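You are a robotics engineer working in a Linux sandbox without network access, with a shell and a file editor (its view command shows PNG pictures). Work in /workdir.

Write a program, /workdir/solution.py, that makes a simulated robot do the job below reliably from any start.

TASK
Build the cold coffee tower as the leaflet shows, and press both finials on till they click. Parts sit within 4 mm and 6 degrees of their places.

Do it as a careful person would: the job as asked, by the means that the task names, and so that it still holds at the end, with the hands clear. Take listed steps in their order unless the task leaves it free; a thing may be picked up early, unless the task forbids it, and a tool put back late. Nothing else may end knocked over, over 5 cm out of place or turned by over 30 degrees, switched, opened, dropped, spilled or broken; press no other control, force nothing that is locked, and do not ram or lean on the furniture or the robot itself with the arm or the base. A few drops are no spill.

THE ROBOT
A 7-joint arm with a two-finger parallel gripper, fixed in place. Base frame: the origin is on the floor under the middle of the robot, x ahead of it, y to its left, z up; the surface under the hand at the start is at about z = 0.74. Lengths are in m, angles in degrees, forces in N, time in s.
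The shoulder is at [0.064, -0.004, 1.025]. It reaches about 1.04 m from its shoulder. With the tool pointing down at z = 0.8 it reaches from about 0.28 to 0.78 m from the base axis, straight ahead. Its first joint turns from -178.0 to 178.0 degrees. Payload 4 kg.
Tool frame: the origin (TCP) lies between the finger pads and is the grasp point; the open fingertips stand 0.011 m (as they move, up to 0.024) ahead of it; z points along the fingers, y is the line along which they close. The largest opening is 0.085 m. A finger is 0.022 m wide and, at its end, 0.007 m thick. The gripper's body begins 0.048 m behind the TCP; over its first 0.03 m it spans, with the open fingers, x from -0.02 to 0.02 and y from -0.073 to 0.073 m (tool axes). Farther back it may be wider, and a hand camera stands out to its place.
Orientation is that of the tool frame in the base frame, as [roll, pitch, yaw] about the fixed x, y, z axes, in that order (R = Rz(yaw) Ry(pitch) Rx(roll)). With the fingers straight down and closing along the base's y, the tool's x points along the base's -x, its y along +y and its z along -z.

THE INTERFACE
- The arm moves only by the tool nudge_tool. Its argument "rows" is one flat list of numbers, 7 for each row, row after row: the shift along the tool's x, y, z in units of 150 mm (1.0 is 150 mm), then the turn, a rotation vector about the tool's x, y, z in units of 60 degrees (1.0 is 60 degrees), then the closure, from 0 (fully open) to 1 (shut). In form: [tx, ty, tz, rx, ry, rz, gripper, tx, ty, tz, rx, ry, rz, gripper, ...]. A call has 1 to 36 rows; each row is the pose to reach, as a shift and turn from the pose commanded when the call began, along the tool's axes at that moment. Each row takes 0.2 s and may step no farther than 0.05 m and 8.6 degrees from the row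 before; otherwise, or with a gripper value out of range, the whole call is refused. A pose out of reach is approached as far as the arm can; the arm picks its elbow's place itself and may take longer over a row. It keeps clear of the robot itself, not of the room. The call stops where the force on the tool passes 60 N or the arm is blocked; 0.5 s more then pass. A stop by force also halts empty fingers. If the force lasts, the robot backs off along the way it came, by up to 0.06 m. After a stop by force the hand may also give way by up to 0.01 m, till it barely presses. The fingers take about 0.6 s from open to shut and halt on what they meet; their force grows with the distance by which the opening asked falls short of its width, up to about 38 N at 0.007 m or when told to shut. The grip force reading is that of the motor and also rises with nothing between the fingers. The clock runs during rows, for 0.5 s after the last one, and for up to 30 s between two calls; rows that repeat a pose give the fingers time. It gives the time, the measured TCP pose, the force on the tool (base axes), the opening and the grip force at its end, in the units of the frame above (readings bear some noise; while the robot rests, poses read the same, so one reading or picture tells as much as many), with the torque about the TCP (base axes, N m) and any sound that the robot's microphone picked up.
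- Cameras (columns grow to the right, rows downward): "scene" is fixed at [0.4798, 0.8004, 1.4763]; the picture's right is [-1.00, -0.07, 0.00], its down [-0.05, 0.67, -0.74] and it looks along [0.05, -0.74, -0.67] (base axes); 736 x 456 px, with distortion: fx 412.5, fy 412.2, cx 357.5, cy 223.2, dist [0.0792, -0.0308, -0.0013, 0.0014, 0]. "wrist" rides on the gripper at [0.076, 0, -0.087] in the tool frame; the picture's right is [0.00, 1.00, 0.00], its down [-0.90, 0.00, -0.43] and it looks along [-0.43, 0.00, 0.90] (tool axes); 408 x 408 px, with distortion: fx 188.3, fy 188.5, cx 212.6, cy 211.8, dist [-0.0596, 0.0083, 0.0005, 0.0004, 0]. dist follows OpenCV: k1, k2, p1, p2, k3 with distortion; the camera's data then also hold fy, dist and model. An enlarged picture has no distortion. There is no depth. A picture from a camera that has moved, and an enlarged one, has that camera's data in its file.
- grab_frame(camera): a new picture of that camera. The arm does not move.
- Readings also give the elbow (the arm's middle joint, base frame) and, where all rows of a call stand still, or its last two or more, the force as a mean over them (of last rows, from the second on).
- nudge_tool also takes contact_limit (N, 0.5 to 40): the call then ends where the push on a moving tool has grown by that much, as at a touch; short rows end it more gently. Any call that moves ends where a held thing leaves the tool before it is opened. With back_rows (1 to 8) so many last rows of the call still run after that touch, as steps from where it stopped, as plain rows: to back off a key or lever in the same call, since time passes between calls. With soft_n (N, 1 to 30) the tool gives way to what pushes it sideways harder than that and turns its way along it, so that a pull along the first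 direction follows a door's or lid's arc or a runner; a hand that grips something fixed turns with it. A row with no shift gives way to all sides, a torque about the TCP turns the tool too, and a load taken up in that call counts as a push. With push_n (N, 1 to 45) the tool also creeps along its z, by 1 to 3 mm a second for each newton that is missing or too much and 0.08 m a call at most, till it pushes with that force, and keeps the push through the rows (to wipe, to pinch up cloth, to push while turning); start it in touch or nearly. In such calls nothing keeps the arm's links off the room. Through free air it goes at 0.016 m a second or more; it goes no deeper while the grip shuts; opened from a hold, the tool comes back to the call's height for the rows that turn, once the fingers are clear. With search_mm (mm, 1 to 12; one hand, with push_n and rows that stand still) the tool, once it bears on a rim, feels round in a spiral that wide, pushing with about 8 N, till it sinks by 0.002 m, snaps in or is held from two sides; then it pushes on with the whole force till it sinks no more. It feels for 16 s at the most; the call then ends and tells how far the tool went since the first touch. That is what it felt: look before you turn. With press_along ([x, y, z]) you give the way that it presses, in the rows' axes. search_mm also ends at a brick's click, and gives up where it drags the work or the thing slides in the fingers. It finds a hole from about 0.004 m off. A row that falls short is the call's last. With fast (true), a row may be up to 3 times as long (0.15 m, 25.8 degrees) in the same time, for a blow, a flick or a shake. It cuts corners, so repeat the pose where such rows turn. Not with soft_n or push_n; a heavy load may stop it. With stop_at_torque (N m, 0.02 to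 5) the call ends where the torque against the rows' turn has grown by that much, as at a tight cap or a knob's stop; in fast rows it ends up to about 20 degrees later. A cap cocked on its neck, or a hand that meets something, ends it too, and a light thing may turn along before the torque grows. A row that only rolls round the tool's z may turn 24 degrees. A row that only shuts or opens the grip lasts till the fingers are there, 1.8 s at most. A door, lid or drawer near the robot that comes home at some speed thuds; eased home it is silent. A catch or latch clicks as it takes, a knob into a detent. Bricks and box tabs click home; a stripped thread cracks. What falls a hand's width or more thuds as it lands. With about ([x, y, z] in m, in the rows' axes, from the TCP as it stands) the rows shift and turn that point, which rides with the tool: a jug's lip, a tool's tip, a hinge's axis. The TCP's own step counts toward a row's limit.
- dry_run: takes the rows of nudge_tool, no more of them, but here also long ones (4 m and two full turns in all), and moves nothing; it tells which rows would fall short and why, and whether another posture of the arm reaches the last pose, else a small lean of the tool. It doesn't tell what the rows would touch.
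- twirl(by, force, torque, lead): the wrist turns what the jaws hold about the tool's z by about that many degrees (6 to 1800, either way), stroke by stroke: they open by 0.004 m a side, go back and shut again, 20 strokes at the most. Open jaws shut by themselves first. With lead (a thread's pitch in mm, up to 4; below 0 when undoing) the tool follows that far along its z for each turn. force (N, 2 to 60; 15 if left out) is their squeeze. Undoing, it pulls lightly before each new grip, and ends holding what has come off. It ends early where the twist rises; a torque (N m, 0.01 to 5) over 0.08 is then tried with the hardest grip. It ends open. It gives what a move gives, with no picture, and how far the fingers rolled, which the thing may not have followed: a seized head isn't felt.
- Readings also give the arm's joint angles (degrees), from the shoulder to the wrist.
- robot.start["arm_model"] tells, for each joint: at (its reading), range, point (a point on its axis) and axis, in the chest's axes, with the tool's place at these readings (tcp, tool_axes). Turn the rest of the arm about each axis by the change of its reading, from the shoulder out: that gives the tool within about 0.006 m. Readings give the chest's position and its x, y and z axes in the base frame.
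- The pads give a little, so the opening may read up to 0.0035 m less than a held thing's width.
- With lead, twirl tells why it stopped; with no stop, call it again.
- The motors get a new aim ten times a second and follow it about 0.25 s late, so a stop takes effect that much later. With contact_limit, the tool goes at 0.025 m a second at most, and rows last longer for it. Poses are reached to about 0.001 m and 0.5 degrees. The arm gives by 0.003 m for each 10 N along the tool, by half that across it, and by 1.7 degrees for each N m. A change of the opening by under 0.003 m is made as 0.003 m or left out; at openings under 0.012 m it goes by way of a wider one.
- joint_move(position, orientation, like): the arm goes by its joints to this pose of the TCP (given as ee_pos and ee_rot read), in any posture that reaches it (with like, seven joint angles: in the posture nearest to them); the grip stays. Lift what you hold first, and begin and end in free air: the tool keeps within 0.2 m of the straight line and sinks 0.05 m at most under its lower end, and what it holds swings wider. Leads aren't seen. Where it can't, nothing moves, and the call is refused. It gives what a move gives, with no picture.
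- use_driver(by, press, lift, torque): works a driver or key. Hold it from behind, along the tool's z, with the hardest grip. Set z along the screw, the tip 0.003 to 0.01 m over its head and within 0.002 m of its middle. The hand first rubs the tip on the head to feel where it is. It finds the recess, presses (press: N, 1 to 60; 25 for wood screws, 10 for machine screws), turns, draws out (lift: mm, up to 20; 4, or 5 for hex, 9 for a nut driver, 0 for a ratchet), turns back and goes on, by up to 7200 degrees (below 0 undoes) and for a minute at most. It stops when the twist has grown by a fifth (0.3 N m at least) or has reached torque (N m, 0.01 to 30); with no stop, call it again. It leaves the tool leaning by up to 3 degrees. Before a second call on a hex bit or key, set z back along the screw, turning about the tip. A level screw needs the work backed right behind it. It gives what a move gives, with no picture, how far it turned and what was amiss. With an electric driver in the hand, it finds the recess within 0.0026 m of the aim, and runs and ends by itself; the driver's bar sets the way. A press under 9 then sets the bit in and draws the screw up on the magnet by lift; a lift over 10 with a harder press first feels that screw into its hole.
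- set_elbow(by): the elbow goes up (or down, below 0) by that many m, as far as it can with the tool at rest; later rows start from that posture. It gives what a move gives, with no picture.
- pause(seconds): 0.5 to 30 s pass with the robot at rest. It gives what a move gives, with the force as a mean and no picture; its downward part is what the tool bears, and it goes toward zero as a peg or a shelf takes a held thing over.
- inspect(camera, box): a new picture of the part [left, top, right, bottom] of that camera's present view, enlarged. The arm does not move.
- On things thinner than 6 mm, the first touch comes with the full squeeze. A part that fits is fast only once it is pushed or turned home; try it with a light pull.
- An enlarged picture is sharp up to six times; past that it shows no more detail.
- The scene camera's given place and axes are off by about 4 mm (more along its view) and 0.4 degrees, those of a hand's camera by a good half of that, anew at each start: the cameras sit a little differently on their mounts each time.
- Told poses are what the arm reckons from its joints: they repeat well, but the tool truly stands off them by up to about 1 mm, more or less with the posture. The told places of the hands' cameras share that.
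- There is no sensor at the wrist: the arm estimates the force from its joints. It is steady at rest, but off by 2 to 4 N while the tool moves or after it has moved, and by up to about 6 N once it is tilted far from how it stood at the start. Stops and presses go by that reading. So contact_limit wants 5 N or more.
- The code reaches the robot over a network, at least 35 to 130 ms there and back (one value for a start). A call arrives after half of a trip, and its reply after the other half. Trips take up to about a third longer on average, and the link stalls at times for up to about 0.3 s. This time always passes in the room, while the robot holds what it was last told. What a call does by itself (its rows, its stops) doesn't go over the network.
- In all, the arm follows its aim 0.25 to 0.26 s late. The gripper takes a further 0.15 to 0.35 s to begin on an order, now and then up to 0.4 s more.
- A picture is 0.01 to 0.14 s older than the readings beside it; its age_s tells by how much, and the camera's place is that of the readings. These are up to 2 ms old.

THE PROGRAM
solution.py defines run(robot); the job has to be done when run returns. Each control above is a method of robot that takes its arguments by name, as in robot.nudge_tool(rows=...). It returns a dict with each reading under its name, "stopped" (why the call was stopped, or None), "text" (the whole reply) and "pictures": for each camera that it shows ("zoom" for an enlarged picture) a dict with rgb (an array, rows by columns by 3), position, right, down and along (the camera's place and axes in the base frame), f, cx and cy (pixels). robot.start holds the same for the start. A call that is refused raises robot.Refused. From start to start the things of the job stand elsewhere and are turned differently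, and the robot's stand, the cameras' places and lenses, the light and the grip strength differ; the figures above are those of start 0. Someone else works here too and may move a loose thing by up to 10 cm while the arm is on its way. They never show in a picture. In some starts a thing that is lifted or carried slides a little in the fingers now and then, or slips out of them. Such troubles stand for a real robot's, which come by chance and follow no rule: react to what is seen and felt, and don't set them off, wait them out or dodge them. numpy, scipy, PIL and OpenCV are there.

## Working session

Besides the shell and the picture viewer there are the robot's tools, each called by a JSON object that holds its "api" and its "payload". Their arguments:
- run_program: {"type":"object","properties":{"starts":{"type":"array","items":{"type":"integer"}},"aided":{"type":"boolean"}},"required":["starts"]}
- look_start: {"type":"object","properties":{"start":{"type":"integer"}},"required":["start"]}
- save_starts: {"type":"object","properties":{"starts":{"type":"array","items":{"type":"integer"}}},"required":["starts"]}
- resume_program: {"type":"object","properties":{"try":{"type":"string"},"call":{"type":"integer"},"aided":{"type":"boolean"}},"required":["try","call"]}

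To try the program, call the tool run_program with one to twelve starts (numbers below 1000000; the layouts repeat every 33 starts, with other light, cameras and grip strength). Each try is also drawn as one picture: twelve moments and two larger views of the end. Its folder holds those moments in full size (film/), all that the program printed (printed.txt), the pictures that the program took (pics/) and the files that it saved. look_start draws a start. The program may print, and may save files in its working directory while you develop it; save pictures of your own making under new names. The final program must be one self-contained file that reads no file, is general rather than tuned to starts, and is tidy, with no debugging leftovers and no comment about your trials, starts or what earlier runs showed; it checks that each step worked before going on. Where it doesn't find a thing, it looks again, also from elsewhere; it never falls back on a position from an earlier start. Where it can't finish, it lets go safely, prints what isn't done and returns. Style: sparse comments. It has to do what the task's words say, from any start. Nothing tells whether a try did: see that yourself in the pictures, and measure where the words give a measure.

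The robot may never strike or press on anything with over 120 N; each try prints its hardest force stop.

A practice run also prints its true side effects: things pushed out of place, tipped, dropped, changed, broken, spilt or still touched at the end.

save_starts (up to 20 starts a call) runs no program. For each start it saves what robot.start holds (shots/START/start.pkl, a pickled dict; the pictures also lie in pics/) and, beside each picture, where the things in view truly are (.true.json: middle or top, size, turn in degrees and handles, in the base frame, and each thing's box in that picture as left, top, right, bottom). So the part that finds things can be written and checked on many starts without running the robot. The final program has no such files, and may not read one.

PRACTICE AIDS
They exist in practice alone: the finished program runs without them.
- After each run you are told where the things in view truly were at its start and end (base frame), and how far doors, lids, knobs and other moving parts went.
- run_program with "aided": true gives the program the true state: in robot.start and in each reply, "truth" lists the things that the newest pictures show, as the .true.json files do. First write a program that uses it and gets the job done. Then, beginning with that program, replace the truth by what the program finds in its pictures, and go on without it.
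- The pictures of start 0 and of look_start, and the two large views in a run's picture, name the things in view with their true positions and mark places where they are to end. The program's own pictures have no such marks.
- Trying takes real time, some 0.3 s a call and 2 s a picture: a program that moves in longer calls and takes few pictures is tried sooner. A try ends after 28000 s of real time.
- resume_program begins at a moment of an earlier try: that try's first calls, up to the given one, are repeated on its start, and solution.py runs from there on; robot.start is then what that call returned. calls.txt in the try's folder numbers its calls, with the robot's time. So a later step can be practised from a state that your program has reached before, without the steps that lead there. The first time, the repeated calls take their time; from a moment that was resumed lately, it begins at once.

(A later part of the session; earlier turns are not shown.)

```bash
cd /workdir; sed -n 420,700p dev/m8_job.py; cat dev/m9_dev.py; cat dev/build.py
```

```text
            arm.move(hover, step=0.01)
        raise Trouble(f'the {step.kind} does not go home')

    def press_held(self, step, place):
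        arm = self.arm
        arm.feel(shifted(place, -EZ * 0.011), 35, 1.5 * MM)
        D.log('  pressed', ((arm.pose[:3, 3] - place[:3, 3]) / MM).round(1), arm.force, arm.clicked)  #D
        arm.send([arm.pose] * 2)
        if arm.clicked:
            self.fast.add(step)

    def press_top(self, step):
        """Presses a finial that sits on its pin with the shut fingertips."""
        arm, finial = self.arm, self.tower[step]
        room, tip = self.room(finial), hand_boxes(0)[0, 1, 2]
        poses = np.array([backed(frame(turn(EZ, heading) @ turn(EY, 180 + lean), carry(finial.T, EZ * 0.031)), tip)
                          for heading in range(0, 360, 30) for lean in (0, 15, -15, 30, -30)])
        q, cost = workable(room, poses, HOVER)
        cost += 8 * (1 + poses[:, 2, 2]) + 0.1 * np.abs(q - arm.joints).max(1)
        cost[room.clearances(q, 0)[0] < 8 * MM] = np.inf
        arm.opening, arm.clicked = 0, False
        for i in np.argsort(cost)[:min(5, np.isfinite(cost).sum())]:
            hover = shifted(poses[i], EZ * HOVER)
            if self.travel(hover, arm.kinematics.solve(hover[None], q[i])[0][0]):
                arm.move(shifted(poses[i], EZ * 0.012))
                arm.feel(shifted(poses[i], -EZ * 0.012), 36, 2 * MM)
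                D.log('  pressed top', ((arm.pose[:3, 3] - poses[i][:3, 3]) / MM).round(1), arm.force, arm.clicked, f'lean {angle(poses[i][:3, 2], -EZ):.0f}')  #D
                if arm.clicked:
                    self.fast.add(step)
                arm.move(hover, step=0.012)
                self.tower_in_doubt |= not self.confirm(step)
                return
        raise Trouble('no way to press the finial')

    def let_go(self, opening):
        arm = self.arm
        self.held = None
        arm.grip(opening)
        start = arm.pose
        arm.move(backed(start, 0.03), step=0.012)
        arm.move(self.stand_off(start, arm.q)[0][0], step=0.03)

    def confirm(self, step, view=None):
        """Whether the step's part sits in its place, by the view given or else by two new ones."""
        part, views = self.tower[step], []
        for view in [view] * bool(view) + [None] * 2:
            view = view or self.view_anew(part.middle, np.ptp(BOUNDS[part.kind], axis=0).max() / 2 + 0.025, views)
            if view:
                views.append(view)
                self.fit_tower([view], [step], 0.7 * MM)
                if (self.presence(part, [view]) or 0) > PRESENT:
                    return True
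        return False

    def check_tower(self):
        """Looks the tower over: finds it again if it has been moved, strikes off the parts that have
        left it, and counts in a lost part that has fallen into its place."""
        base, views = self.tower[STEPS[0]], []
        half = (max(t.points[:, 2].max() for t in self.tower.values()) - TABLE) / 2
        for _ in range(2):
            view = self.view_anew(base.T[:3, 3] + EZ * half, 0.2, views)
            views += [view] if view else []
        if (self.presence(base, views) or 1) < 0.3:
            for moved in find(views, self.table, self.loose, ['base']):
                shift = min(turns_of('shelf', rested(moved, []).T), key=lambda T: apart(T, base.T)[1]) @ inv(base.T)
                D.log('  base moved', D.tw(inv(base.T) @ shift @ base.T))  #D
                for part in self.tower.values():
                    part.T = shift @ part.T
        self.fit_tower(views, STEPS[:1], 1e-5)
        for step in list(self.tower)[1:]:
            if (self.presence(self.tower[step], views) or 1) < 0.05 and not self.confirm(step):
                self.ghosts.append(self.tower.pop(step))
                self.fast.discard(step)
        for step in self.undone()[:1]:
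            if step.kind in self.missing() and step not in self.tower:
                self.tower[step] = Thing(step.kind, self.seat(step))
                if self.confirm(step):
                    self.ghosts = [g for g in self.ghosts if g.kind != step.kind]
                else:
                    del self.tower[step]
        self.tower_in_doubt = False

    def free_places(self, part):
        """Poses on clear stretches of the table in which the part could rest, nearest first."""
        cells = np.argwhere(ndimage.binary_erosion(self.table, iterations=14))
        spots = cells[(cells % 4 == 0).all(1)] * CELL + CORNER
        space = cKDTree(self.room(part).points[:, :2]).query(spots)[0] - np.ptp(BOUNDS[part.kind], axis=0).max() / 2
        cost = (np.linalg.norm(spots - part.middle[:2], axis=1) + 3 * np.abs(np.linalg.norm(spots, axis=1) - 0.48)
                + 10 * np.maximum(0, 0.08 - space) + 3 * np.maximum(0, 0.25 - np.linalg.norm(spots - self.tower[STEPS[0]].middle[:2], axis=1)))
        cost[space < 0.02] = np.inf
        for _ in range(3):
            if np.isfinite(cost.min()):
                spot = spots[cost.argmin()]
                cost[np.linalg.norm(spots - spot, axis=1) < 0.12] = np.inf
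                for tilt in sorted(RESTS.get(part.kind, (0,)), key=lambda t: abs(t - part.tilt))[:2]:
                    for yaw in range(0, 360, 45) if tilt % 180 or part.kind == 'shelf' else (0,):
                        yield frame(turn(EZ, yaw), np.r_[spot, TABLE]) @ resting(part.kind, tilt)

    def put_down(self, goals):
        """Sets the held part on the table."""
        arm = self.arm
        plans = plan_place(self.room(), self.held, goals, arm.joints, LIFT)
        plan = next((p for p in plans[:4] if self.travel(shifted(p.pose, EZ * LIFT), p.q)), None)
        if plan is None:
            raise Trouble(f'no place to set the {self.held.kind} down')
        self.fit_grip(self.look(arm.box_for(carry(arm.pose, self.held.points), 0.012)))
        place = plan.part.T @ inv(self.held.T)
        arm.move(shifted(place, EZ * 0.012), step=0.02)
        arm.feel(shifted(place, -EZ * 2 * MM), step=2 * MM)
        self.check_hold()
        self.loose.append(plan.part)
        self.let_go(plan.opening)

    def lay_anew(self, part, step):
        """Lays the part where it can be taken for the step; tells whether there was a way."""
        room = self.room(part)
        if plan_pick(room, part, [part.T], self.arm.joints, LIFT):
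            for goal in self.free_places(part):
                if self.plan_for(Thing(part.kind, goal), step, 6, part):
                    if plan := plan_pick(room, part, [goal], self.arm.joints, LIFT):
                        self.take(plan)
                        self.put_down([goal])
                        return True
        return False

    def make_room(self, part):
        """Moves away a thing that is on the part or close beside it."""
        tree = cKDTree(part.points)
        gaps = {t: tree.query(t.points)[0].min() for t in self.loose if t is not part and t.kind in BANDS}
        for thing in self.room(part).buried(part) or sorted((t for t in gaps if gaps[t] < 0.06), key=gaps.get):
            room, goals = self.room(thing), list(self.free_places(thing))[:10]
            if goals and not room.buried(thing) and (plan := plan_pick(room, thing, goals, self.arm.joints, LIFT)):
                self.take(plan)
                return self.put_down(goals)
        self.lose(part)
        raise Trouble(f'no way to take the {part.kind}')

    def is_unclear(self, part):
        return part not in self.studied and (part.tilt > 1 or part.kind == 'finial')

    def look_ahead(self, step):
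        """Deals with a part for a later step that the growing tower may put out of reach; tells whether it did."""
        for part in [t for t in self.loose if t.kind != step.kind and t not in self.vetted]:
            steps = [s for s in self.undone() if s.kind == part.kind]
            toward = (self.tower[STEPS[0]].middle - part.middle) * [1, 1, 0]
            if steps and np.linalg.norm(toward) < 0.28 and not self.room(part).buried(part):
                if self.is_unclear(part):
                    self.study(part)
                    return True
                self.vetted.append(part)
                nearer = Thing(part.kind, shifted(part.T, unit(toward) * 4 * MM))
                if not self.plan_for(nearer, steps[-1], 9, part) and self.lay_anew(part, steps[-1]):
                    D.log(' moved early', part.kind)  #D
                    return True
        return False

    def advance(self, step):
        """Does the next thing that the step needs."""
        if step in self.tower:
            return self.press_top(step)
        parts = [t for t in self.loose if t.kind == step.kind]
        if not parts:
            self.search()
            if step not in self.tower and not any(t.kind == step.kind for t in self.loose):
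                raise Stuck(f'the {step.kind} is not to be found')
            return
        unclear = [p for p in parts if self.is_unclear(p)]
        if unclear:
            return self.study(unclear[0])
        plan = None
        for part in parts:
            if not self.room(part).buried(part):
                plan = self.plan_for(part, step, plan.cost if plan else np.inf) or plan
        if plan is None:
            free = [p for p in parts if not self.room(p).buried(p)]
            if not any(self.lay_anew(p, step) for p in free):
                self.make_room((free or parts)[0])
            return
        self.take(plan)
        self.put_on(step)
        if not self.confirm(step, self.look(self.arm.box_for(self.tower[step].points, 0.025))):
            self.ghosts.append(self.tower.pop(step))
            self.fast.discard(step)
            self.tower_in_doubt = True
            raise Trouble(f'the {step.kind} is not in its place')

    def empty_hand(self):
        arm = self.arm
        if self.has_slipped_out():
            ghost = Thing(self.held.kind, arm.pose @ self.held.T)
            self.ghosts.append(Thing(ghost.kind, shifted(ghost.T, EZ * (TABLE - ghost.points[:, 2].min()))))
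            self.tower_in_doubt |= np.linalg.norm((ghost.middle - self.tower[STEPS[0]].middle)[:2]) < 0.17
            self.held = None
            arm.grip(0.04)
        elif self.held:
            self.put_down(list(self.free_places(Thing(self.held.kind, arm.pose @ self.held.T))))

    def build(self):
        if self.table is None:  #D
         self.survey()
        self.search()
        effort, checked = Counter(), False
        while self.undone() or not checked:
            step = (self.undone() or STEPS[:1])[0]
            D.step(self, step)  #D
            effort[step] += 1
            if effort[step] > 45:
                raise Stuck(f'the {step.kind} failed too often')
            try:
                self.empty_hand()
                checked = bool(self.tower) and not self.undone()
                if self.tower_in_doubt or checked:
                    self.check_tower()
                elif self.ghosts:
                    self.search()
                elif not (self.tower and self.look_ahead(step)):
                    self.advance(step)
            except Trouble as trouble:
                effort[step] += 2
                print(f'{step.kind}: {trouble}')
                D.log('TROUBLE', trouble)  #D

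    def stand_clear(self):
        """Sets down what is still held and takes the open hand well away from everything."""
        arm = self.arm
        try:
            self.empty_hand()
        except Trouble:
            for _ in range(6):
                arm.feel(shifted(arm.aim, -EZ * 0.09))
                if arm.stopped:
                    break
            self.let_go(arm.gap + 0.012)
        arm.opening = max(arm.opening, 0.03)
        room, poses = self.room(), np.array(stations(1))
        q, cost = room.postures(poses)
        cost += np.linalg.norm(poses[:, :3, 3] - arm.pose[:3, 3], axis=1)
        cost[room.tree.query(poses[:, :3, 3])[0] < 0.18] = np.inf
        if room.clearances(arm.q[None], OPEN)[0][0] < 0.03:
            any(self.travel(poses[i], q[i]) for i in np.argsort(cost)[:np.isfinite(cost).sum()])


def run(robot):
    return D.run(robot)  #D
    job = Job(robot)
    try:
        job.build()
    except (Stuck, Trouble) as reason:
        print(f'Stopped: {reason}.')
    try:
        job.stand_clear()
    except Trouble as trouble:
        print(f'The hand may not be clear: {trouble}.')
    left = [f'{s.kind} (not clicked)' if s in job.tower else s.kind for s in job.undone()]
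    print('Not done: ' + ', '.join(left) if left else 'The tower is built and both finials have clicked.')
import pickle, time, traceback, base64, zlib
NAME={'tower base':'base','tower shelf':'shelf','small carafe':'carafe','china funnel':'funnel','amber beaker':'beaker','grounds basket':'basket','spreader disc':'disc','drip valve':'valve','water flask':'flask','flask lid':'lid'}
class D:
    f=None;t=0;calls=0;views=[];things=[];stats=[];states={};last=None;t0=time.time();known=set()
    def log(*a,quiet=False):
        s=f'{D.t:.0f} '+' '.join(str(x) for x in a).replace('np.float64','').replace('np.float32','').replace('  ',' ').replace('  ',' ')
        if D.f is None: D.f=open('log.txt','w');D.g=open('calls_log.txt','w')
        if not quiet: D.f.write(s+'\n');D.f.flush()
        D.g.write(s+'\n');D.g.flush()
    def reading(r):
        D.t=r['time'];D.last=r
        extra=[l for l in r['text'].split('\n') if l.split(':')[0] not in('time','ee_pos','ee_rot','ft_force','wrist_torque','finger_gap','grasp_force','joint angles','elbow','chest position','chest axes')]
        extra=[l for l in extra if not l.startswith(('joints allow','mean force'))]
        if extra:
            s=' | '.join(extra)[:300]
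            D.log('   text:',s,quiet=not any(w in s for w in('sound','heard','click','thud','left','reach','block','short','crack','lean')) or s.endswith('row 1'))
    def sent(a,goal,o):
        D.calls+=1
        if 'like' in o and np.abs(np.degrees(a.joints)-o['like']).max()>6 and not a.stopped: D.log('POSTURE',np.round(o['like']),np.degrees(a.joints).round())
        D.log(f'    call {len(o.get("rows",()))//7} rows',o.get('contact_limit',''),'err',D.tw(inv(goal)@a.pose),'F',a.force,'gap',a.gap,'q',np.degrees(a.joints).round(),a.pose[:3,3].round(3),quiet=True)
    def truth(r):
        t=r.get('truth');D.things=(t.get('things') if isinstance(t,dict) else t) or []
    def view(v,job):
        D.views.append(dict(t=D.t,pic=dict(rgb=v.rgb,f=v.f,cx=v.c[0]+.5,cy=v.c[1]+.5,position=v.told[:3,3],right=v.told[:3,0],down=v.told[:3,1],along=v.told[:3,2]),error=job.error,gap=v.gap,tint=v.tint,
            held=v.held and (v.held.kind,v.held.T.copy()),tower=[(tuple(s),t.T.copy()) for s,t in job.tower.items()],loose=[(t.kind,t.T.copy()) for t in job.loose],truth=D.things))
        D.log('   view',len(D.views)-1,quiet=True)
    def stat(thing,gain,miss,count):
        if count>40: D.stats.append((len(D.views)-1,thing.kind,gain/count,miss,count))
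    def tw(x):
        x=untwist(x) if np.ndim(x)==2 else x
        return '('+' '.join(f'{v:.1f}' for v in np.r_[x[:3]*1e3,np.degrees(x[3:])])+')'
    def off(thing):
        c=[t for t in D.things if NAME.get(t['name'],t['name'])==thing.kind]
        if not c: return f'v{len(D.views)-1}'
        mid=lambda t:np.array(t['centre'])-carry(thing.T,EZ*t['size'][2]/2)
        t=min(c,key=lambda t:np.linalg.norm(mid(t)))
        return f"v{len(D.views)-1} true{D.tw(mid(t))} tilt {t['tilt']}/{thing.tilt:.0f}"
    def step(job,step):
        if STEPS.index(step) in D.states: return
        D.log('STEP',STEPS.index(step),step.kind,f'real {time.time()-D.t0:.0f} cpu {time.process_time():.0f}')
        D.states[STEPS.index(step)]=dict(t=D.t,kin=dict(job.arm.kinematics.__dict__),lens={**job.arm.lens,'rgb':np.zeros((408,1),np.uint8)},opening=job.arm.opening,error=job.error,tint=job.tint,table=job.table,
            tower=[(tuple(s),t.T.copy()) for s,t in job.tower.items()],loose=[(t.kind,t.T.copy()) for t in job.loose],ghosts=[(t.kind,t.T.copy()) for t in job.ghosts],fast=[tuple(s) for s in job.fast])
    def restore(s,robot):
        class R: start={**robot.start,'pictures':{'wrist':s['lens']},'arm_model':dict(at=[0]*7,range=[[0,0]]*7,point=np.zeros((7,3)),axis=np.ones((7,3)))}
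        job=Job(R);job.arm.robot=robot;job.arm.kinematics.__dict__.update(s['kin']);job.arm.opening=s['opening'];job.error,job.tint,job.table=s['error'],s['tint'],s['table']
        job.tower={Step(*k):Thing(k[0],T) for k,T in s['tower']};job.loose=[Thing(*t) for t in s['loose']];job.ghosts=[Thing(*t) for t in s['ghosts']];job.fast={Step(*k) for k in s['fast']}
        return job
    def run(robot):
        np.set_printoptions(suppress=True,linewidth=200);job=None
        try:
            if STATE:
                job=D.restore(pickle.loads(zlib.decompress(base64.b64decode(STATE))),robot)
            else: job=Job(robot)
            try: job.build()
            except (Stuck,Trouble) as e: D.log('STUCK',e);print('STUCK',e)
            job.stand_clear()
            D.log('END',len(job.tower),len(job.fast),f'real {time.time()-D.t0:.0f} cpu {time.process_time():.0f}')
        except Exception:
            D.log(traceback.format_exc());print(traceback.format_exc()[-600:])
        pickle.dump(dict(views=D.views,stats=D.stats,states=D.states,table=job.table),open('log.pkl','wb'))
STATE=None
SKIP_PRESS=False
import sys,re
mods='m0_head m1_solids m2_parts m4_colour m3_fit m5_arm m4_find m6_plan m7_move m8_job'.split()
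s='\n\n\n'.join(open(f'/workdir/dev/{m}.py').read().strip('\n') for m in mods)+'\n'
if 'final' in sys.argv: s=re.sub(r'(?m)^((?:    )*) (?=self)',r'\1',''.join(l for l in s.splitlines(True) if not l.rstrip().endswith('#D')))
else:
    s+='\n\n'+open('/workdir/dev/m9_dev.py').read()
    for a in sys.argv[1:]:
        if a.isupper(): s+=f'{a}=True\n'
        if a.startswith('stop='): s+=f'STEPS[{a[5:]}:]=[]\n'
open('/workdir/solution.py','w').write(s);compile(s,'solution.py','exec');print(len(s.splitlines()),'lines')
```

```bash
cd /workdir; cat dev/m6_plan.py dev/m5_arm.py
```

```text
# ---------------------------------------------------------------- planning

# Where a part is gripped: width, lowest and highest point (mm).
BANDS = {'shelf': (56, 0, 12), 'short post': (22, 2, 50), 'medium post': (22, 2, 90), 'long post': (22, 2, 115),
         'carafe': (55.4, 5, 50), 'funnel': (51.2, 34, 52), 'beaker': (54, 16, 77), 'basket': (54.2, 45, 57),
         'disc': (54.8, 6, 15), 'finial': (22, 0, 21), 'valve': (45.2, 26, 48), 'flask': (58, 24, 80),
         'lid': (18, 14, 27)}
LEANS = (0, 12, -12, 24, -24, 35, -35, 45, -45, 55, -55, 66, -66, 78, -78, 90, -90, 102, -102, 115, -115, 130, -130,
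         145, -145, 160, -160, 180)
ALLOWANCE = np.array([0, 0.5, 1, 1] * 2 + [4] * 6) * MM
# The arm's radius at eight places each along the upper arm, the forearm and the wrist.
GIRTH = np.interp(range(24), (5, 7, 8, 10, 13, 15, 16, 20), (60, 78, 78, 56, 54, 64, 64, 47)) * MM
STAND_OFF = 0.09
LIFT = 0.04


def width_of(kind):
    return BANDS[kind][0] * MM


@cache
def cloud(kind):
    return np.vstack([s.skin(2.5 * MM)[0] for s in SOLIDS[kind]])


def corners(boxes):
    return np.vstack([np.where(pick, boxes[:, 0], boxes[:, 1]) for pick in np.ndindex(2, 2, 2)])


def box_gap(points, boxes, allowance=ALLOWANCE):
    """The least distance between points and boxes, up to 15 mm."""
    points = points[points[:, 2] < boxes[:, 1, 2].max() + 0.015].T[:, None]
    low, high = boxes[:, 0].T[..., None], boxes[:, 1].T[..., None]
    d = np.maximum(np.maximum(low - points, points - high), 0) ** 2
    return min(0.015, (np.sqrt((d[0] + d[1] + d[2]).min(1, initial=1)) - allowance).min())


@cache
def grasps(kind):
    """Ways to hold a part, best first: (cost, lean from its axis, the tool's pose in the part's frame,
    the outermost points that touch a pad)."""
    width, low, high = BANDS[kind]
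    boxes = hand_boxes(width * MM)
    tip = boxes[0, 1, 2]
    flat = kind == 'shelf'
    xs = np.arange(-87, 88, 2) if flat else [0]
    face = np.array([(x, 0, z) for x in xs for z in np.arange(low + 0.25, high, 0.5)]) * MM
    sides = np.arange(-60, 61, 20) if flat else np.arange(-8, 9, 2 if width < 30 else 4)
    out = []
    for lean in LEANS[:7] if flat else LEANS:
        R = turn(EY, lean) @ np.diag([-1.0, 1, -1])
        for side in sides:
            longest = 0
            for z in np.arange(high + 14, low - 14, -1.0) if abs(lean) <= 90 else np.arange(low - 14, high + 14, 1.0):
                G = frame(R, np.array([side, 0, z]) * MM - R[:, 2] * (tip - 0.011))
                p = carry(inv(G), face)
                p = p[(np.abs(p[:, 0]) < 0.0095) & (p[:, 2] < tip - 0.5 * MM) & (p[:, 2] > tip - 0.036)]
                touch = len(p) * (0.05 if flat else 0.5)
                if touch < max(5, longest + (0.7 if touch < 12 else 2.5 if touch < 20 else 5)) or longest > 29:
                    continue
                longest = touch
                body = carry(inv(G), SKIN[kind][0])
                if box_gap(body, boxes[8:], 0) > 0.01 and box_gap(body, boxes[[2, 3, 6, 7]], 0) > 1.5 * MM:
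                    if kind != 'lid' or box_gap(body[SKIN[kind][0][:, 2] < 0.0141], boxes, 0) > 1.5 * MM:
                        ends = p[np.r_[p.argmin(0)[::2], p.argmax(0)[::2]]] - EZ * tip
                        out.append((8 / touch + abs(side) / (50 if flat else 25) + (abs(lean) / 60) ** 2, lean, G, ends))
    return sorted(out, key=lambda g: g[0])


def leeway(ends, tools):
    """For each tool pose, how far the part could slide down between the pads before it left them."""
    down = unit(-tools[:, 2, [0, 2]] + 1e-6)
    sideways = (0.011 - np.sign(down[:, :1]) * ends[:, 0]) / np.abs(down[:, :1])
    return np.minimum(sideways, -ends[:, 2] / np.maximum(down[:, 1:], 1e-3)).max(1)


def turns_of(kind, T):
    """The poses that look like T, the part being turned about its axis."""
    if kind == 'shelf':
        return np.array([T, T @ frame(turn(EZ, 180))])
    level = np.degrees(np.arctan2(T[2, 1], T[2, 0])) if 10 < angle(T[:3, 2], EZ) < 170 else 0
    return np.array([T @ frame(turn(EZ, level + a)) for a in range(0, 360, 15)])


def backed(T, by):
    return T @ frame(p=[0, 0, -by])


class Room:
    """The obstacles, and the paths and postures that keep clear of them."""

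    def __init__(self, kinematics, things):
        self.kinematics, self.things = kinematics, things
        self.points = np.vstack([t.points for t in things] + [np.zeros((1, 3))])
        self.tree = cKDTree(self.points)
        self.near = {}

    def around(self, centre):
        key = tuple(np.round(centre, 2))
        if key not in self.near:
            far = np.linalg.norm(self.points - centre, axis=1)
            fine = [carry(t.T, cloud(t.kind)) for t in self.things if np.linalg.norm(t.points - centre, axis=1).min() < 0.07]
            self.near[key] = np.vstack([self.points[(far > 0.06) & (far < 0.32)]]
                                       + [p[np.linalg.norm(p - centre, axis=1) < 0.07] for p in fine])
        return self.near[key]

    def access(self, T, part):
        """The hand's clearance when it grips the part at T, comes open along its axis and leaves upward,
        and the opening for that."""
        width = width_of(part.kind)
        shut = hand_boxes(width)
        floor = (carry(T, corners(shut))[:, 2] - np.tile(2 * ALLOWANCE, 8)).min() - TABLE
        if floor < 0.3 * MM:
            return floor, OPEN
        points = carry(inv(T), self.around(carry(part.T, EZ * BANDS[part.kind][2] * MM)))
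        clear = box_gap(points, shut)
        high = points[points @ T[2, :3] > -0.02]
        for rise in (0.012, 0.025, 0.04, 0.06, 0.085) if clear > 0 and T[2, 2] > -0.99 else ():
            clear = min(clear, box_gap(high - rise * T[2, :3], shut))
        if clear < 0.3 * MM:
            return 0, OPEN
        for play in (14 * MM, 10 * MM, 7 * MM):
            boxes = hand_boxes(width + play)
            boxes[:, 0, 2] -= STAND_OFF
            wide = box_gap(points, boxes)
            if wide > min(clear - MM, 4 * MM):
                break
        return min(clear, wide, floor if floor < 1.2 * MM else floor + 4 * MM), width + play

    def arm_clearance(self, places, T):
        s = np.linspace(0, 1, 8)[:, None, None]
        links = [(places[:, 1], places[:, 3]), (places[:, 3], places[:, 5]), (places[:, 5], T[:, :3, 3] - 0.2 * T[:, :3, 2])]
        spine = np.vstack([a + s * (b - a) for a, b in links])
        clear = self.tree.query(spine, distance_upper_bound=0.13)[0]
        return (np.minimum(clear, spine[..., 2] - TABLE).reshape(24, -1) - GIRTH[:, None]).min(0)

    def postures(self, poses):
        """Joint angles for tool poses, and a cost that is infinite where the arm can't go."""
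        q, ok = self.kinematics.solve(poses)
        T, places, _ = self.kinematics.forward(q)
        d = np.degrees(q)
        strain = [(np.abs(d[:, 6]) - 145) / 20, (35 - d[:, 3]) / 20, (d[:, 3] - 132) / 10, (30 - d[:, 5]) / 15,
                  (d[:, 5] - 105) / 10, (np.abs(d[:, 4]) - 50) / 60, (np.abs(d[:, 2]) - 8) / 10]
        clear = self.arm_clearance(places, T)
        cost = (np.maximum(0, strain) ** 2).sum(0) + np.maximum(0, 0.04 - clear) / 0.03
        return q, np.where(ok & (clear > 0.012) & (self.self_clearance(T) > 0.02), cost, np.inf)

    def self_clearance(self, T):
        hand = np.einsum('nij,kj->nki', T[:, :3, :3], corners(hand_boxes(OPEN))) + T[:, None, :3, 3]
        return np.linalg.norm(hand[..., :2] - self.kinematics.points[0, :2], axis=2).min(1) - 0.075

    def clearances(self, q, gap, load=np.zeros((0, 3))):
        """For rows of joint angles: the distance to the nearest obstacle, and the height over the table."""
        T, places, _ = self.kinematics.forward(q)
        points = np.vstack([hand_points(round(gap, 2)), load])
        points = points @ np.swapaxes(T[:, :3, :3], 1, 2) + T[:, None, :3, 3]
        clear = self.tree.query(points, distance_upper_bound=0.032)[0].min(1)
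        return (np.min([clear, self.arm_clearance(places, T), self.self_clearance(T)], 0),
                points[..., 2].min(1) - TABLE)

    def route(self, A, qa, B, qb, gap, held=None, level=True):
        """A clear way from A to B, or None: where a straight move out of A ends, the postures to swing through,
        and where a straight move into B begins. With `level`, a held thing (its pose given in the tool's frame)
        that is upright at both ends is kept so."""
        solve, forward = self.kinematics.solve, self.kinematics.forward
        load = held.points[::5] if held else np.zeros((0, 3))
        level = level and held and max(angle((T @ held.T)[:3, 2], EZ) for T in (A, B)) < 10
        clear_ends, high_ends = self.clearances(np.array([qa, qb]), gap, load)

        def passable(poses, q):
            gone = np.linalg.norm(poses[:, :3, 3] - np.array([A, B])[:, None, :3, 3], axis=2)
            clear, high = self.clearances(q, gap, load)
            need = (0.7 * clear_ends.clip(0, 0.03)[:, None] + 0.2 * np.maximum(0, gone - 0.05)).min(0)
            floor = (high_ends[:, None] - 0.01 + 0.5 * np.maximum(0, gone - 0.03)).min(0)
            return ((clear >= np.minimum(need, 0.03) - MM) & (high >= np.minimum(floor, 0.11))).all()

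        def exits(T, q):
            out = [(0, T, q)]
            inward = -unit(T[:3, 3] * [1, 1, 0])
            for way in (EZ, unit(EZ + 0.6 * inward), unit(0.5 * EZ - T[:3, 2])):
                poses = np.array([shifted(T, way * d) for d in np.arange(0, 0.37, 0.015)])
                qs, ok = solve(poses, q)
                for n in (4, 8, 13, 18, 24):
                    if not (ok[1:n + 1].all() and np.abs(qs[n] - q).max() < 1.3 and passable(poses[:n + 1], qs[:n + 1])):
                        break
                    out.append((n * 0.015 + 0.03, poses[n], qs[n]))
            return out

        def divided(knots, pace):
            pieces = [np.linspace(a, b, 2 + int(np.abs(b - a).max() / pace))[1:] for a, b in zip(knots, knots[1:])]
            return np.vstack([knots[0], *pieces])

        def swept(q0, q1):
            knots = [q0, q1]
            if level and (forward(divided(knots, 0.1))[0] @ held.T)[:, 2, 2].min() < 0.98:
                knots = divided(knots, 0.6)
                poses = forward(knots)[0]
                poses[1:-1, :3, :3] = np.reshape([swing((T @ held.T)[:3, 2], EZ) @ T[:3, :3] for T in poses[1:-1]], (-1, 3, 3))
                knots, ok = solve(poses, knots)
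                if not ok.all() or np.abs(np.diff(knots, axis=0)).max() > 1.1:
                    return None
            q = divided(knots, 0.035)
            poses = forward(q)[0]
            return list(knots[1:]) if passable(poses[::4], q[::4]) and passable(poses, q) else None

        def span(q0, q1):
            return np.linalg.norm((q1 - q0) * [0.5, 0.5, 0.3, 0.4, 0.3, 0.3, 0.15])

        if knots := swept(qa, qb):
            return A, knots, B
        starts, ends = exits(A, qa), exits(B, qb)
        pairs = sorted(((a, b) for a in starts for b in ends), key=lambda p: p[0][0] + p[1][0] + span(p[0][2], p[1][2]))
        for a, b in pairs[:40] + pairs[40::3]:
            if knots := swept(a[2], b[2]):
                return a[1], knots, b[1]
        down = np.diag([-1.0, 1, -1])
        stops = [frame(turn(EZ, heading) @ turn(EY, -lean) @ down @ turn(EZ, 180), turn(EZ, heading) @ [r, 0, z])
                 for heading in range(-60, 61, 20) for r, z, lean in ((0.36, 1.0, 0), (0.36, 1.22, 0), (0.52, 1.25, 20))]
        qs, ok = solve(np.array(stops))
        qs[:, 6] = (qa[6] + qb[6]) / 2
        for q in sorted(qs[ok], key=lambda q: span(qa, q) + span(q, qb)):
            first, second = (sorted(options, key=lambda e: e[0] + span(e[2], q)) for options in (starts, ends))
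            out = next(((T, knots) for _, T, q0 in first if (knots := swept(q0, q))), None)
            back = out and next(((T, knots) for _, T, q1 in second if (knots := swept(q, q1))), None)
            if back:
                return out[0], out[1] + back[1], back[0]
        return self.route(A, qa, B, qb, gap, held, False) if level and held.kind != 'basket' else None

    def buried(self, part):
        """The things that stand or lean on the part."""
        own = part.points
        tree = cKDTree(own[:, :2])
        out = []
        for thing in self.things:
            p = thing.points
            d, i = tree.query(p[:, :2], k=8, distance_upper_bound=3 * MM)
            over = np.isfinite(d) & (p[:, 2:] > own[i.clip(0, len(own) - 1), 2] + 4 * MM)
            if thing.kind in BANDS and over.any(1).sum() > 5 and thing.middle[2] > part.middle[2] + 3 * MM:
                out.append(thing)
        return out


@cache
def hand_points(gap):
    boxes = hand_boxes(gap)
    skins = [Board((b[1] - b[0]) / MM, BLACK, at=np.r_[b[:, :2].mean(0), b[0, 2]] / MM).skin(0.025)[0] for b in boxes]
    return np.vstack(skins + [corners(boxes)])


Plan = namedtuple('Plan', 'cost part pose q opening')


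def workable(room, tools, rise):
    """Joint angles and costs for tool poses at which a part is taken or set down."""
    raised = tools.copy()
    raised[:, 2, 3] += rise
    q, strain = room.postures(np.vstack([tools, raised, backed(tools, 0.035)]))
    q, strain = q.reshape(3, -1, 7), strain.reshape(3, -1).max(0)
    strain[np.ptp(q, axis=0).max(1) > 0.8] = np.inf
    return q[0], strain + 0.5 * (1 + tools[:, 2, 2]) ** 2


def plan_pick(room, part, goals, q_now, rise, ledge=-np.inf, bound=np.inf):
    """The best way to take the part so that it can be set at one of the goals, coming down by `rise`.
    The fingers stay above `ledge`, a height on the part."""
    sides = [turns_of(part.kind, part.T), np.vstack([turns_of(part.kind, g) for g in goals])]
    pads, reach, best = corners(hand_boxes(width_of(part.kind))[:2]), {}, None
    for cost, lean, G, ends in grasps(part.kind):
        if cost >= bound:
            break
        if carry(G, pads)[:, 2].min() < ledge + 1.2 * MM:
            continue
        if lean not in reach:
            reach[lean] = [workable(room, side @ G, lift) for side, lift in zip(sides, (LIFT, rise))]
        (qa, a), (qb, b) = reach[lean]
        a, b = (c + weight / (1 + leeway(ends, side @ G) / MM) for c, side, weight in zip((a, b), sides, (9, 3)))
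        total = (cost + (a + 0.08 * np.abs(qa - q_now).max(1))[:, None] + b
                 + 0.08 * np.abs(qa[:, None] - qb).max(2))
        openings = [{}, {}]
        while total.min() < bound:
            i, j = np.unravel_index(total.argmin(), total.shape)
            if i in openings[0] and j in openings[1]:
                q, ok = room.kinematics.solve(np.array([sides[0][i], sides[1][j]]) @ G, np.array([qa[i], qb[j]]))
                if ok.all():
                    bound = total[i, j]
                    best = Plan(bound, part, sides[0][i] @ G, q[0], openings[0][i])
                total[i, j] = np.inf
                continue
            side, k = (0, i) if i not in openings[0] else (1, j)
            clear, openings[side][k] = room.access(sides[side][k] @ G, Thing(part.kind, sides[side][k]))
            extra = np.inf if clear < 1.2 * MM else 2.5 * MM / clear - 0.16
            total[(k, slice(None)) if side == 0 else (slice(None), k)] += extra
    return best


def plan_place(room, held, goals, q_now, rise):
    """Ways to set the held part (its pose given in the tool's frame) at one of the goals, best first."""
    ends = np.vstack([turns_of(held.kind, g) for g in goals])
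    tools = ends @ inv(held.T)
    q, cost = workable(room, tools, rise)
    cost += 0.08 * np.abs(q - q_now).max(1)
    plans = []
    for i in np.argsort(cost)[:np.isfinite(cost).sum()]:
        part = Thing(held.kind, ends[i])
        clear, opening = room.access(tools[i], part)
        if clear > 0.3 * MM:
            plans.append(Plan(cost[i] + 2.5 * MM / clear, part, tools[i], q[i], opening))
        if len(plans) == 12:
            break
    return sorted(plans, key=lambda p: p.cost)


# ---------------------------------------------------------------- the arm

MOUNT = frame(np.c_[EY, [-0.9026, 0, -0.4305], [-0.4305, 0, 0.9026]], [0.0755, 0, -0.0867])
OPEN = 0.085


def reading_pose(reading):
    return frame(Rotation.from_euler('xyz', reading['ee_rot'], degrees=True).as_matrix(), reading['ee_pos'])


class Kinematics:
    def __init__(self, start):
        model, chest = start['arm_model'], np.array(start['chest axes'])
        self.q0, self.limits = np.radians(model['at']), np.radians(model['range'])
        self.points = np.array(model['point']) @ chest + start['chest position']
        self.axes = unit(np.array(model['axis']) @ chest)
        self.T0 = reading_pose(start)
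        self.K = np.array([np.cross(np.eye(3), a) for a in self.axes])

    def forward(self, q):
        """Tool poses, joint places and joint axes for rows of joint angles."""
        T = np.tile(np.eye(4), (len(q), 1, 1))
        places, axes = np.empty((2, len(q), 7, 3))
        for i, K in enumerate(self.K):
            R = T[:, :3, :3]
            places[:, i], axes[:, i] = R @ self.points[i] + T[:, :3, 3], R @ self.axes[i]
            d = (q[:, i] - self.q0[i])[:, None, None]
            T[:, :3, :3] = R @ (np.eye(3) + np.sin(d) * K + (1 - np.cos(d)) * (K @ K))
            T[:, :3, 3] = places[:, i] - T[:, :3, :3] @ self.points[i]
        return T @ self.T0, places, axes

    def solve(self, goals, seed=None):
        """Elbow-up joint angles for a stack of tool poses, and whether each is reached."""
        if seed is None:
            q = np.tile(np.radians([0, 30, 0, 80, 0, 60, 0]), (len(goals), 1))
            wrist = goals[:, :3, 3] - 0.3 * goals[:, :3, 2]
            q[:, 0] = np.arctan2(wrist[:, 1], wrist[:, 0] - self.points[0, 0])
            D = np.swapaxes(self.forward(q)[0], 1, 2) @ goals
            q[:, 6] = -np.arctan2(D[:, 1, 0] - D[:, 0, 1], D[:, 0, 0] + D[:, 1, 1])
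        else:
            q = np.broadcast_to(seed, (len(goals), 7)).copy()
        low, high = (self.limits + np.radians([4, -4])).T
        low[[3, 5]] = np.radians([12, 10])
        for i in range(24 if seed is None else 14):
            T, places, axes = self.forward(q)
            spin = Rotation.from_matrix(goals[:, :3, :3] @ np.swapaxes(T[:, :3, :3], 1, 2)).as_rotvec()
            error = np.hstack([goals[:, :3, 3] - T[:, :3, 3], 0.3 * spin])
            if seed is not None and np.abs(error).max() < 0.1 * MM:
                break
            J = np.concatenate([np.cross(axes, T[:, None, :3, 3] - places), 0.3 * axes], 2)
            Jt = np.swapaxes(J, 1, 2)
            pull = -0.3 * (seed is None and i < 16) * q * [0, 0, 1, 0, 0.1, 0, 0]
            rest = error[..., None] - Jt @ pull[..., None]
            dq = pull + (J @ np.linalg.solve(Jt @ J + 3e-4 * np.eye(6), rest))[..., 0]
            q = q + dq / np.maximum(1, np.abs(dq).max(1, keepdims=True) / 0.4)
            if seed is None and i < 16:
                q[:, 6] = (q[:, 6] + np.pi) % (2 * np.pi) - np.pi
            q = np.clip(q, low, high)
        return q, np.linalg.norm(error, axis=1) < 1.5 * MM


def spaced(poses, step=0.045, turn_step=7.0):
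    """Rows along a chain of poses, without its first, that speed up and slow down gently."""
    places, turns = np.array(poses)[:, :3, 3], Rotation.from_matrix(np.array(poses)[:, :3, :3])
    effort = np.maximum(np.linalg.norm(np.diff(places, axis=0), axis=1) / step,
                        np.degrees((turns[:-1].inv() * turns[1:]).magnitude()) / turn_step)
    s = np.r_[0, np.cumsum(effort + 1e-6)]
    paces = np.array([0.3])
    while paces.sum() < s[-1]:
        i = np.arange(1, len(paces) + 2)
        paces = np.minimum(1, 0.3 * np.minimum(i, i[::-1]))
    t = np.minimum(np.cumsum(paces) / paces.sum(), 1) * s[-1]
    return [frame(R, p) for R, p in zip(Slerp(s, turns)(t).as_matrix(), np.transpose([np.interp(t, s, c) for c in places.T]))]


def gaze(eye, direction, heading):
    """The tool pose at which the camera looks from eye along direction, past the fingers."""
    z = unit(direction)
    x = unit(np.cross(z, heading))
    return frame(np.c_[x, np.cross(z, x), z] @ turn(EX, -16.5), eye) @ inv(MOUNT)
```

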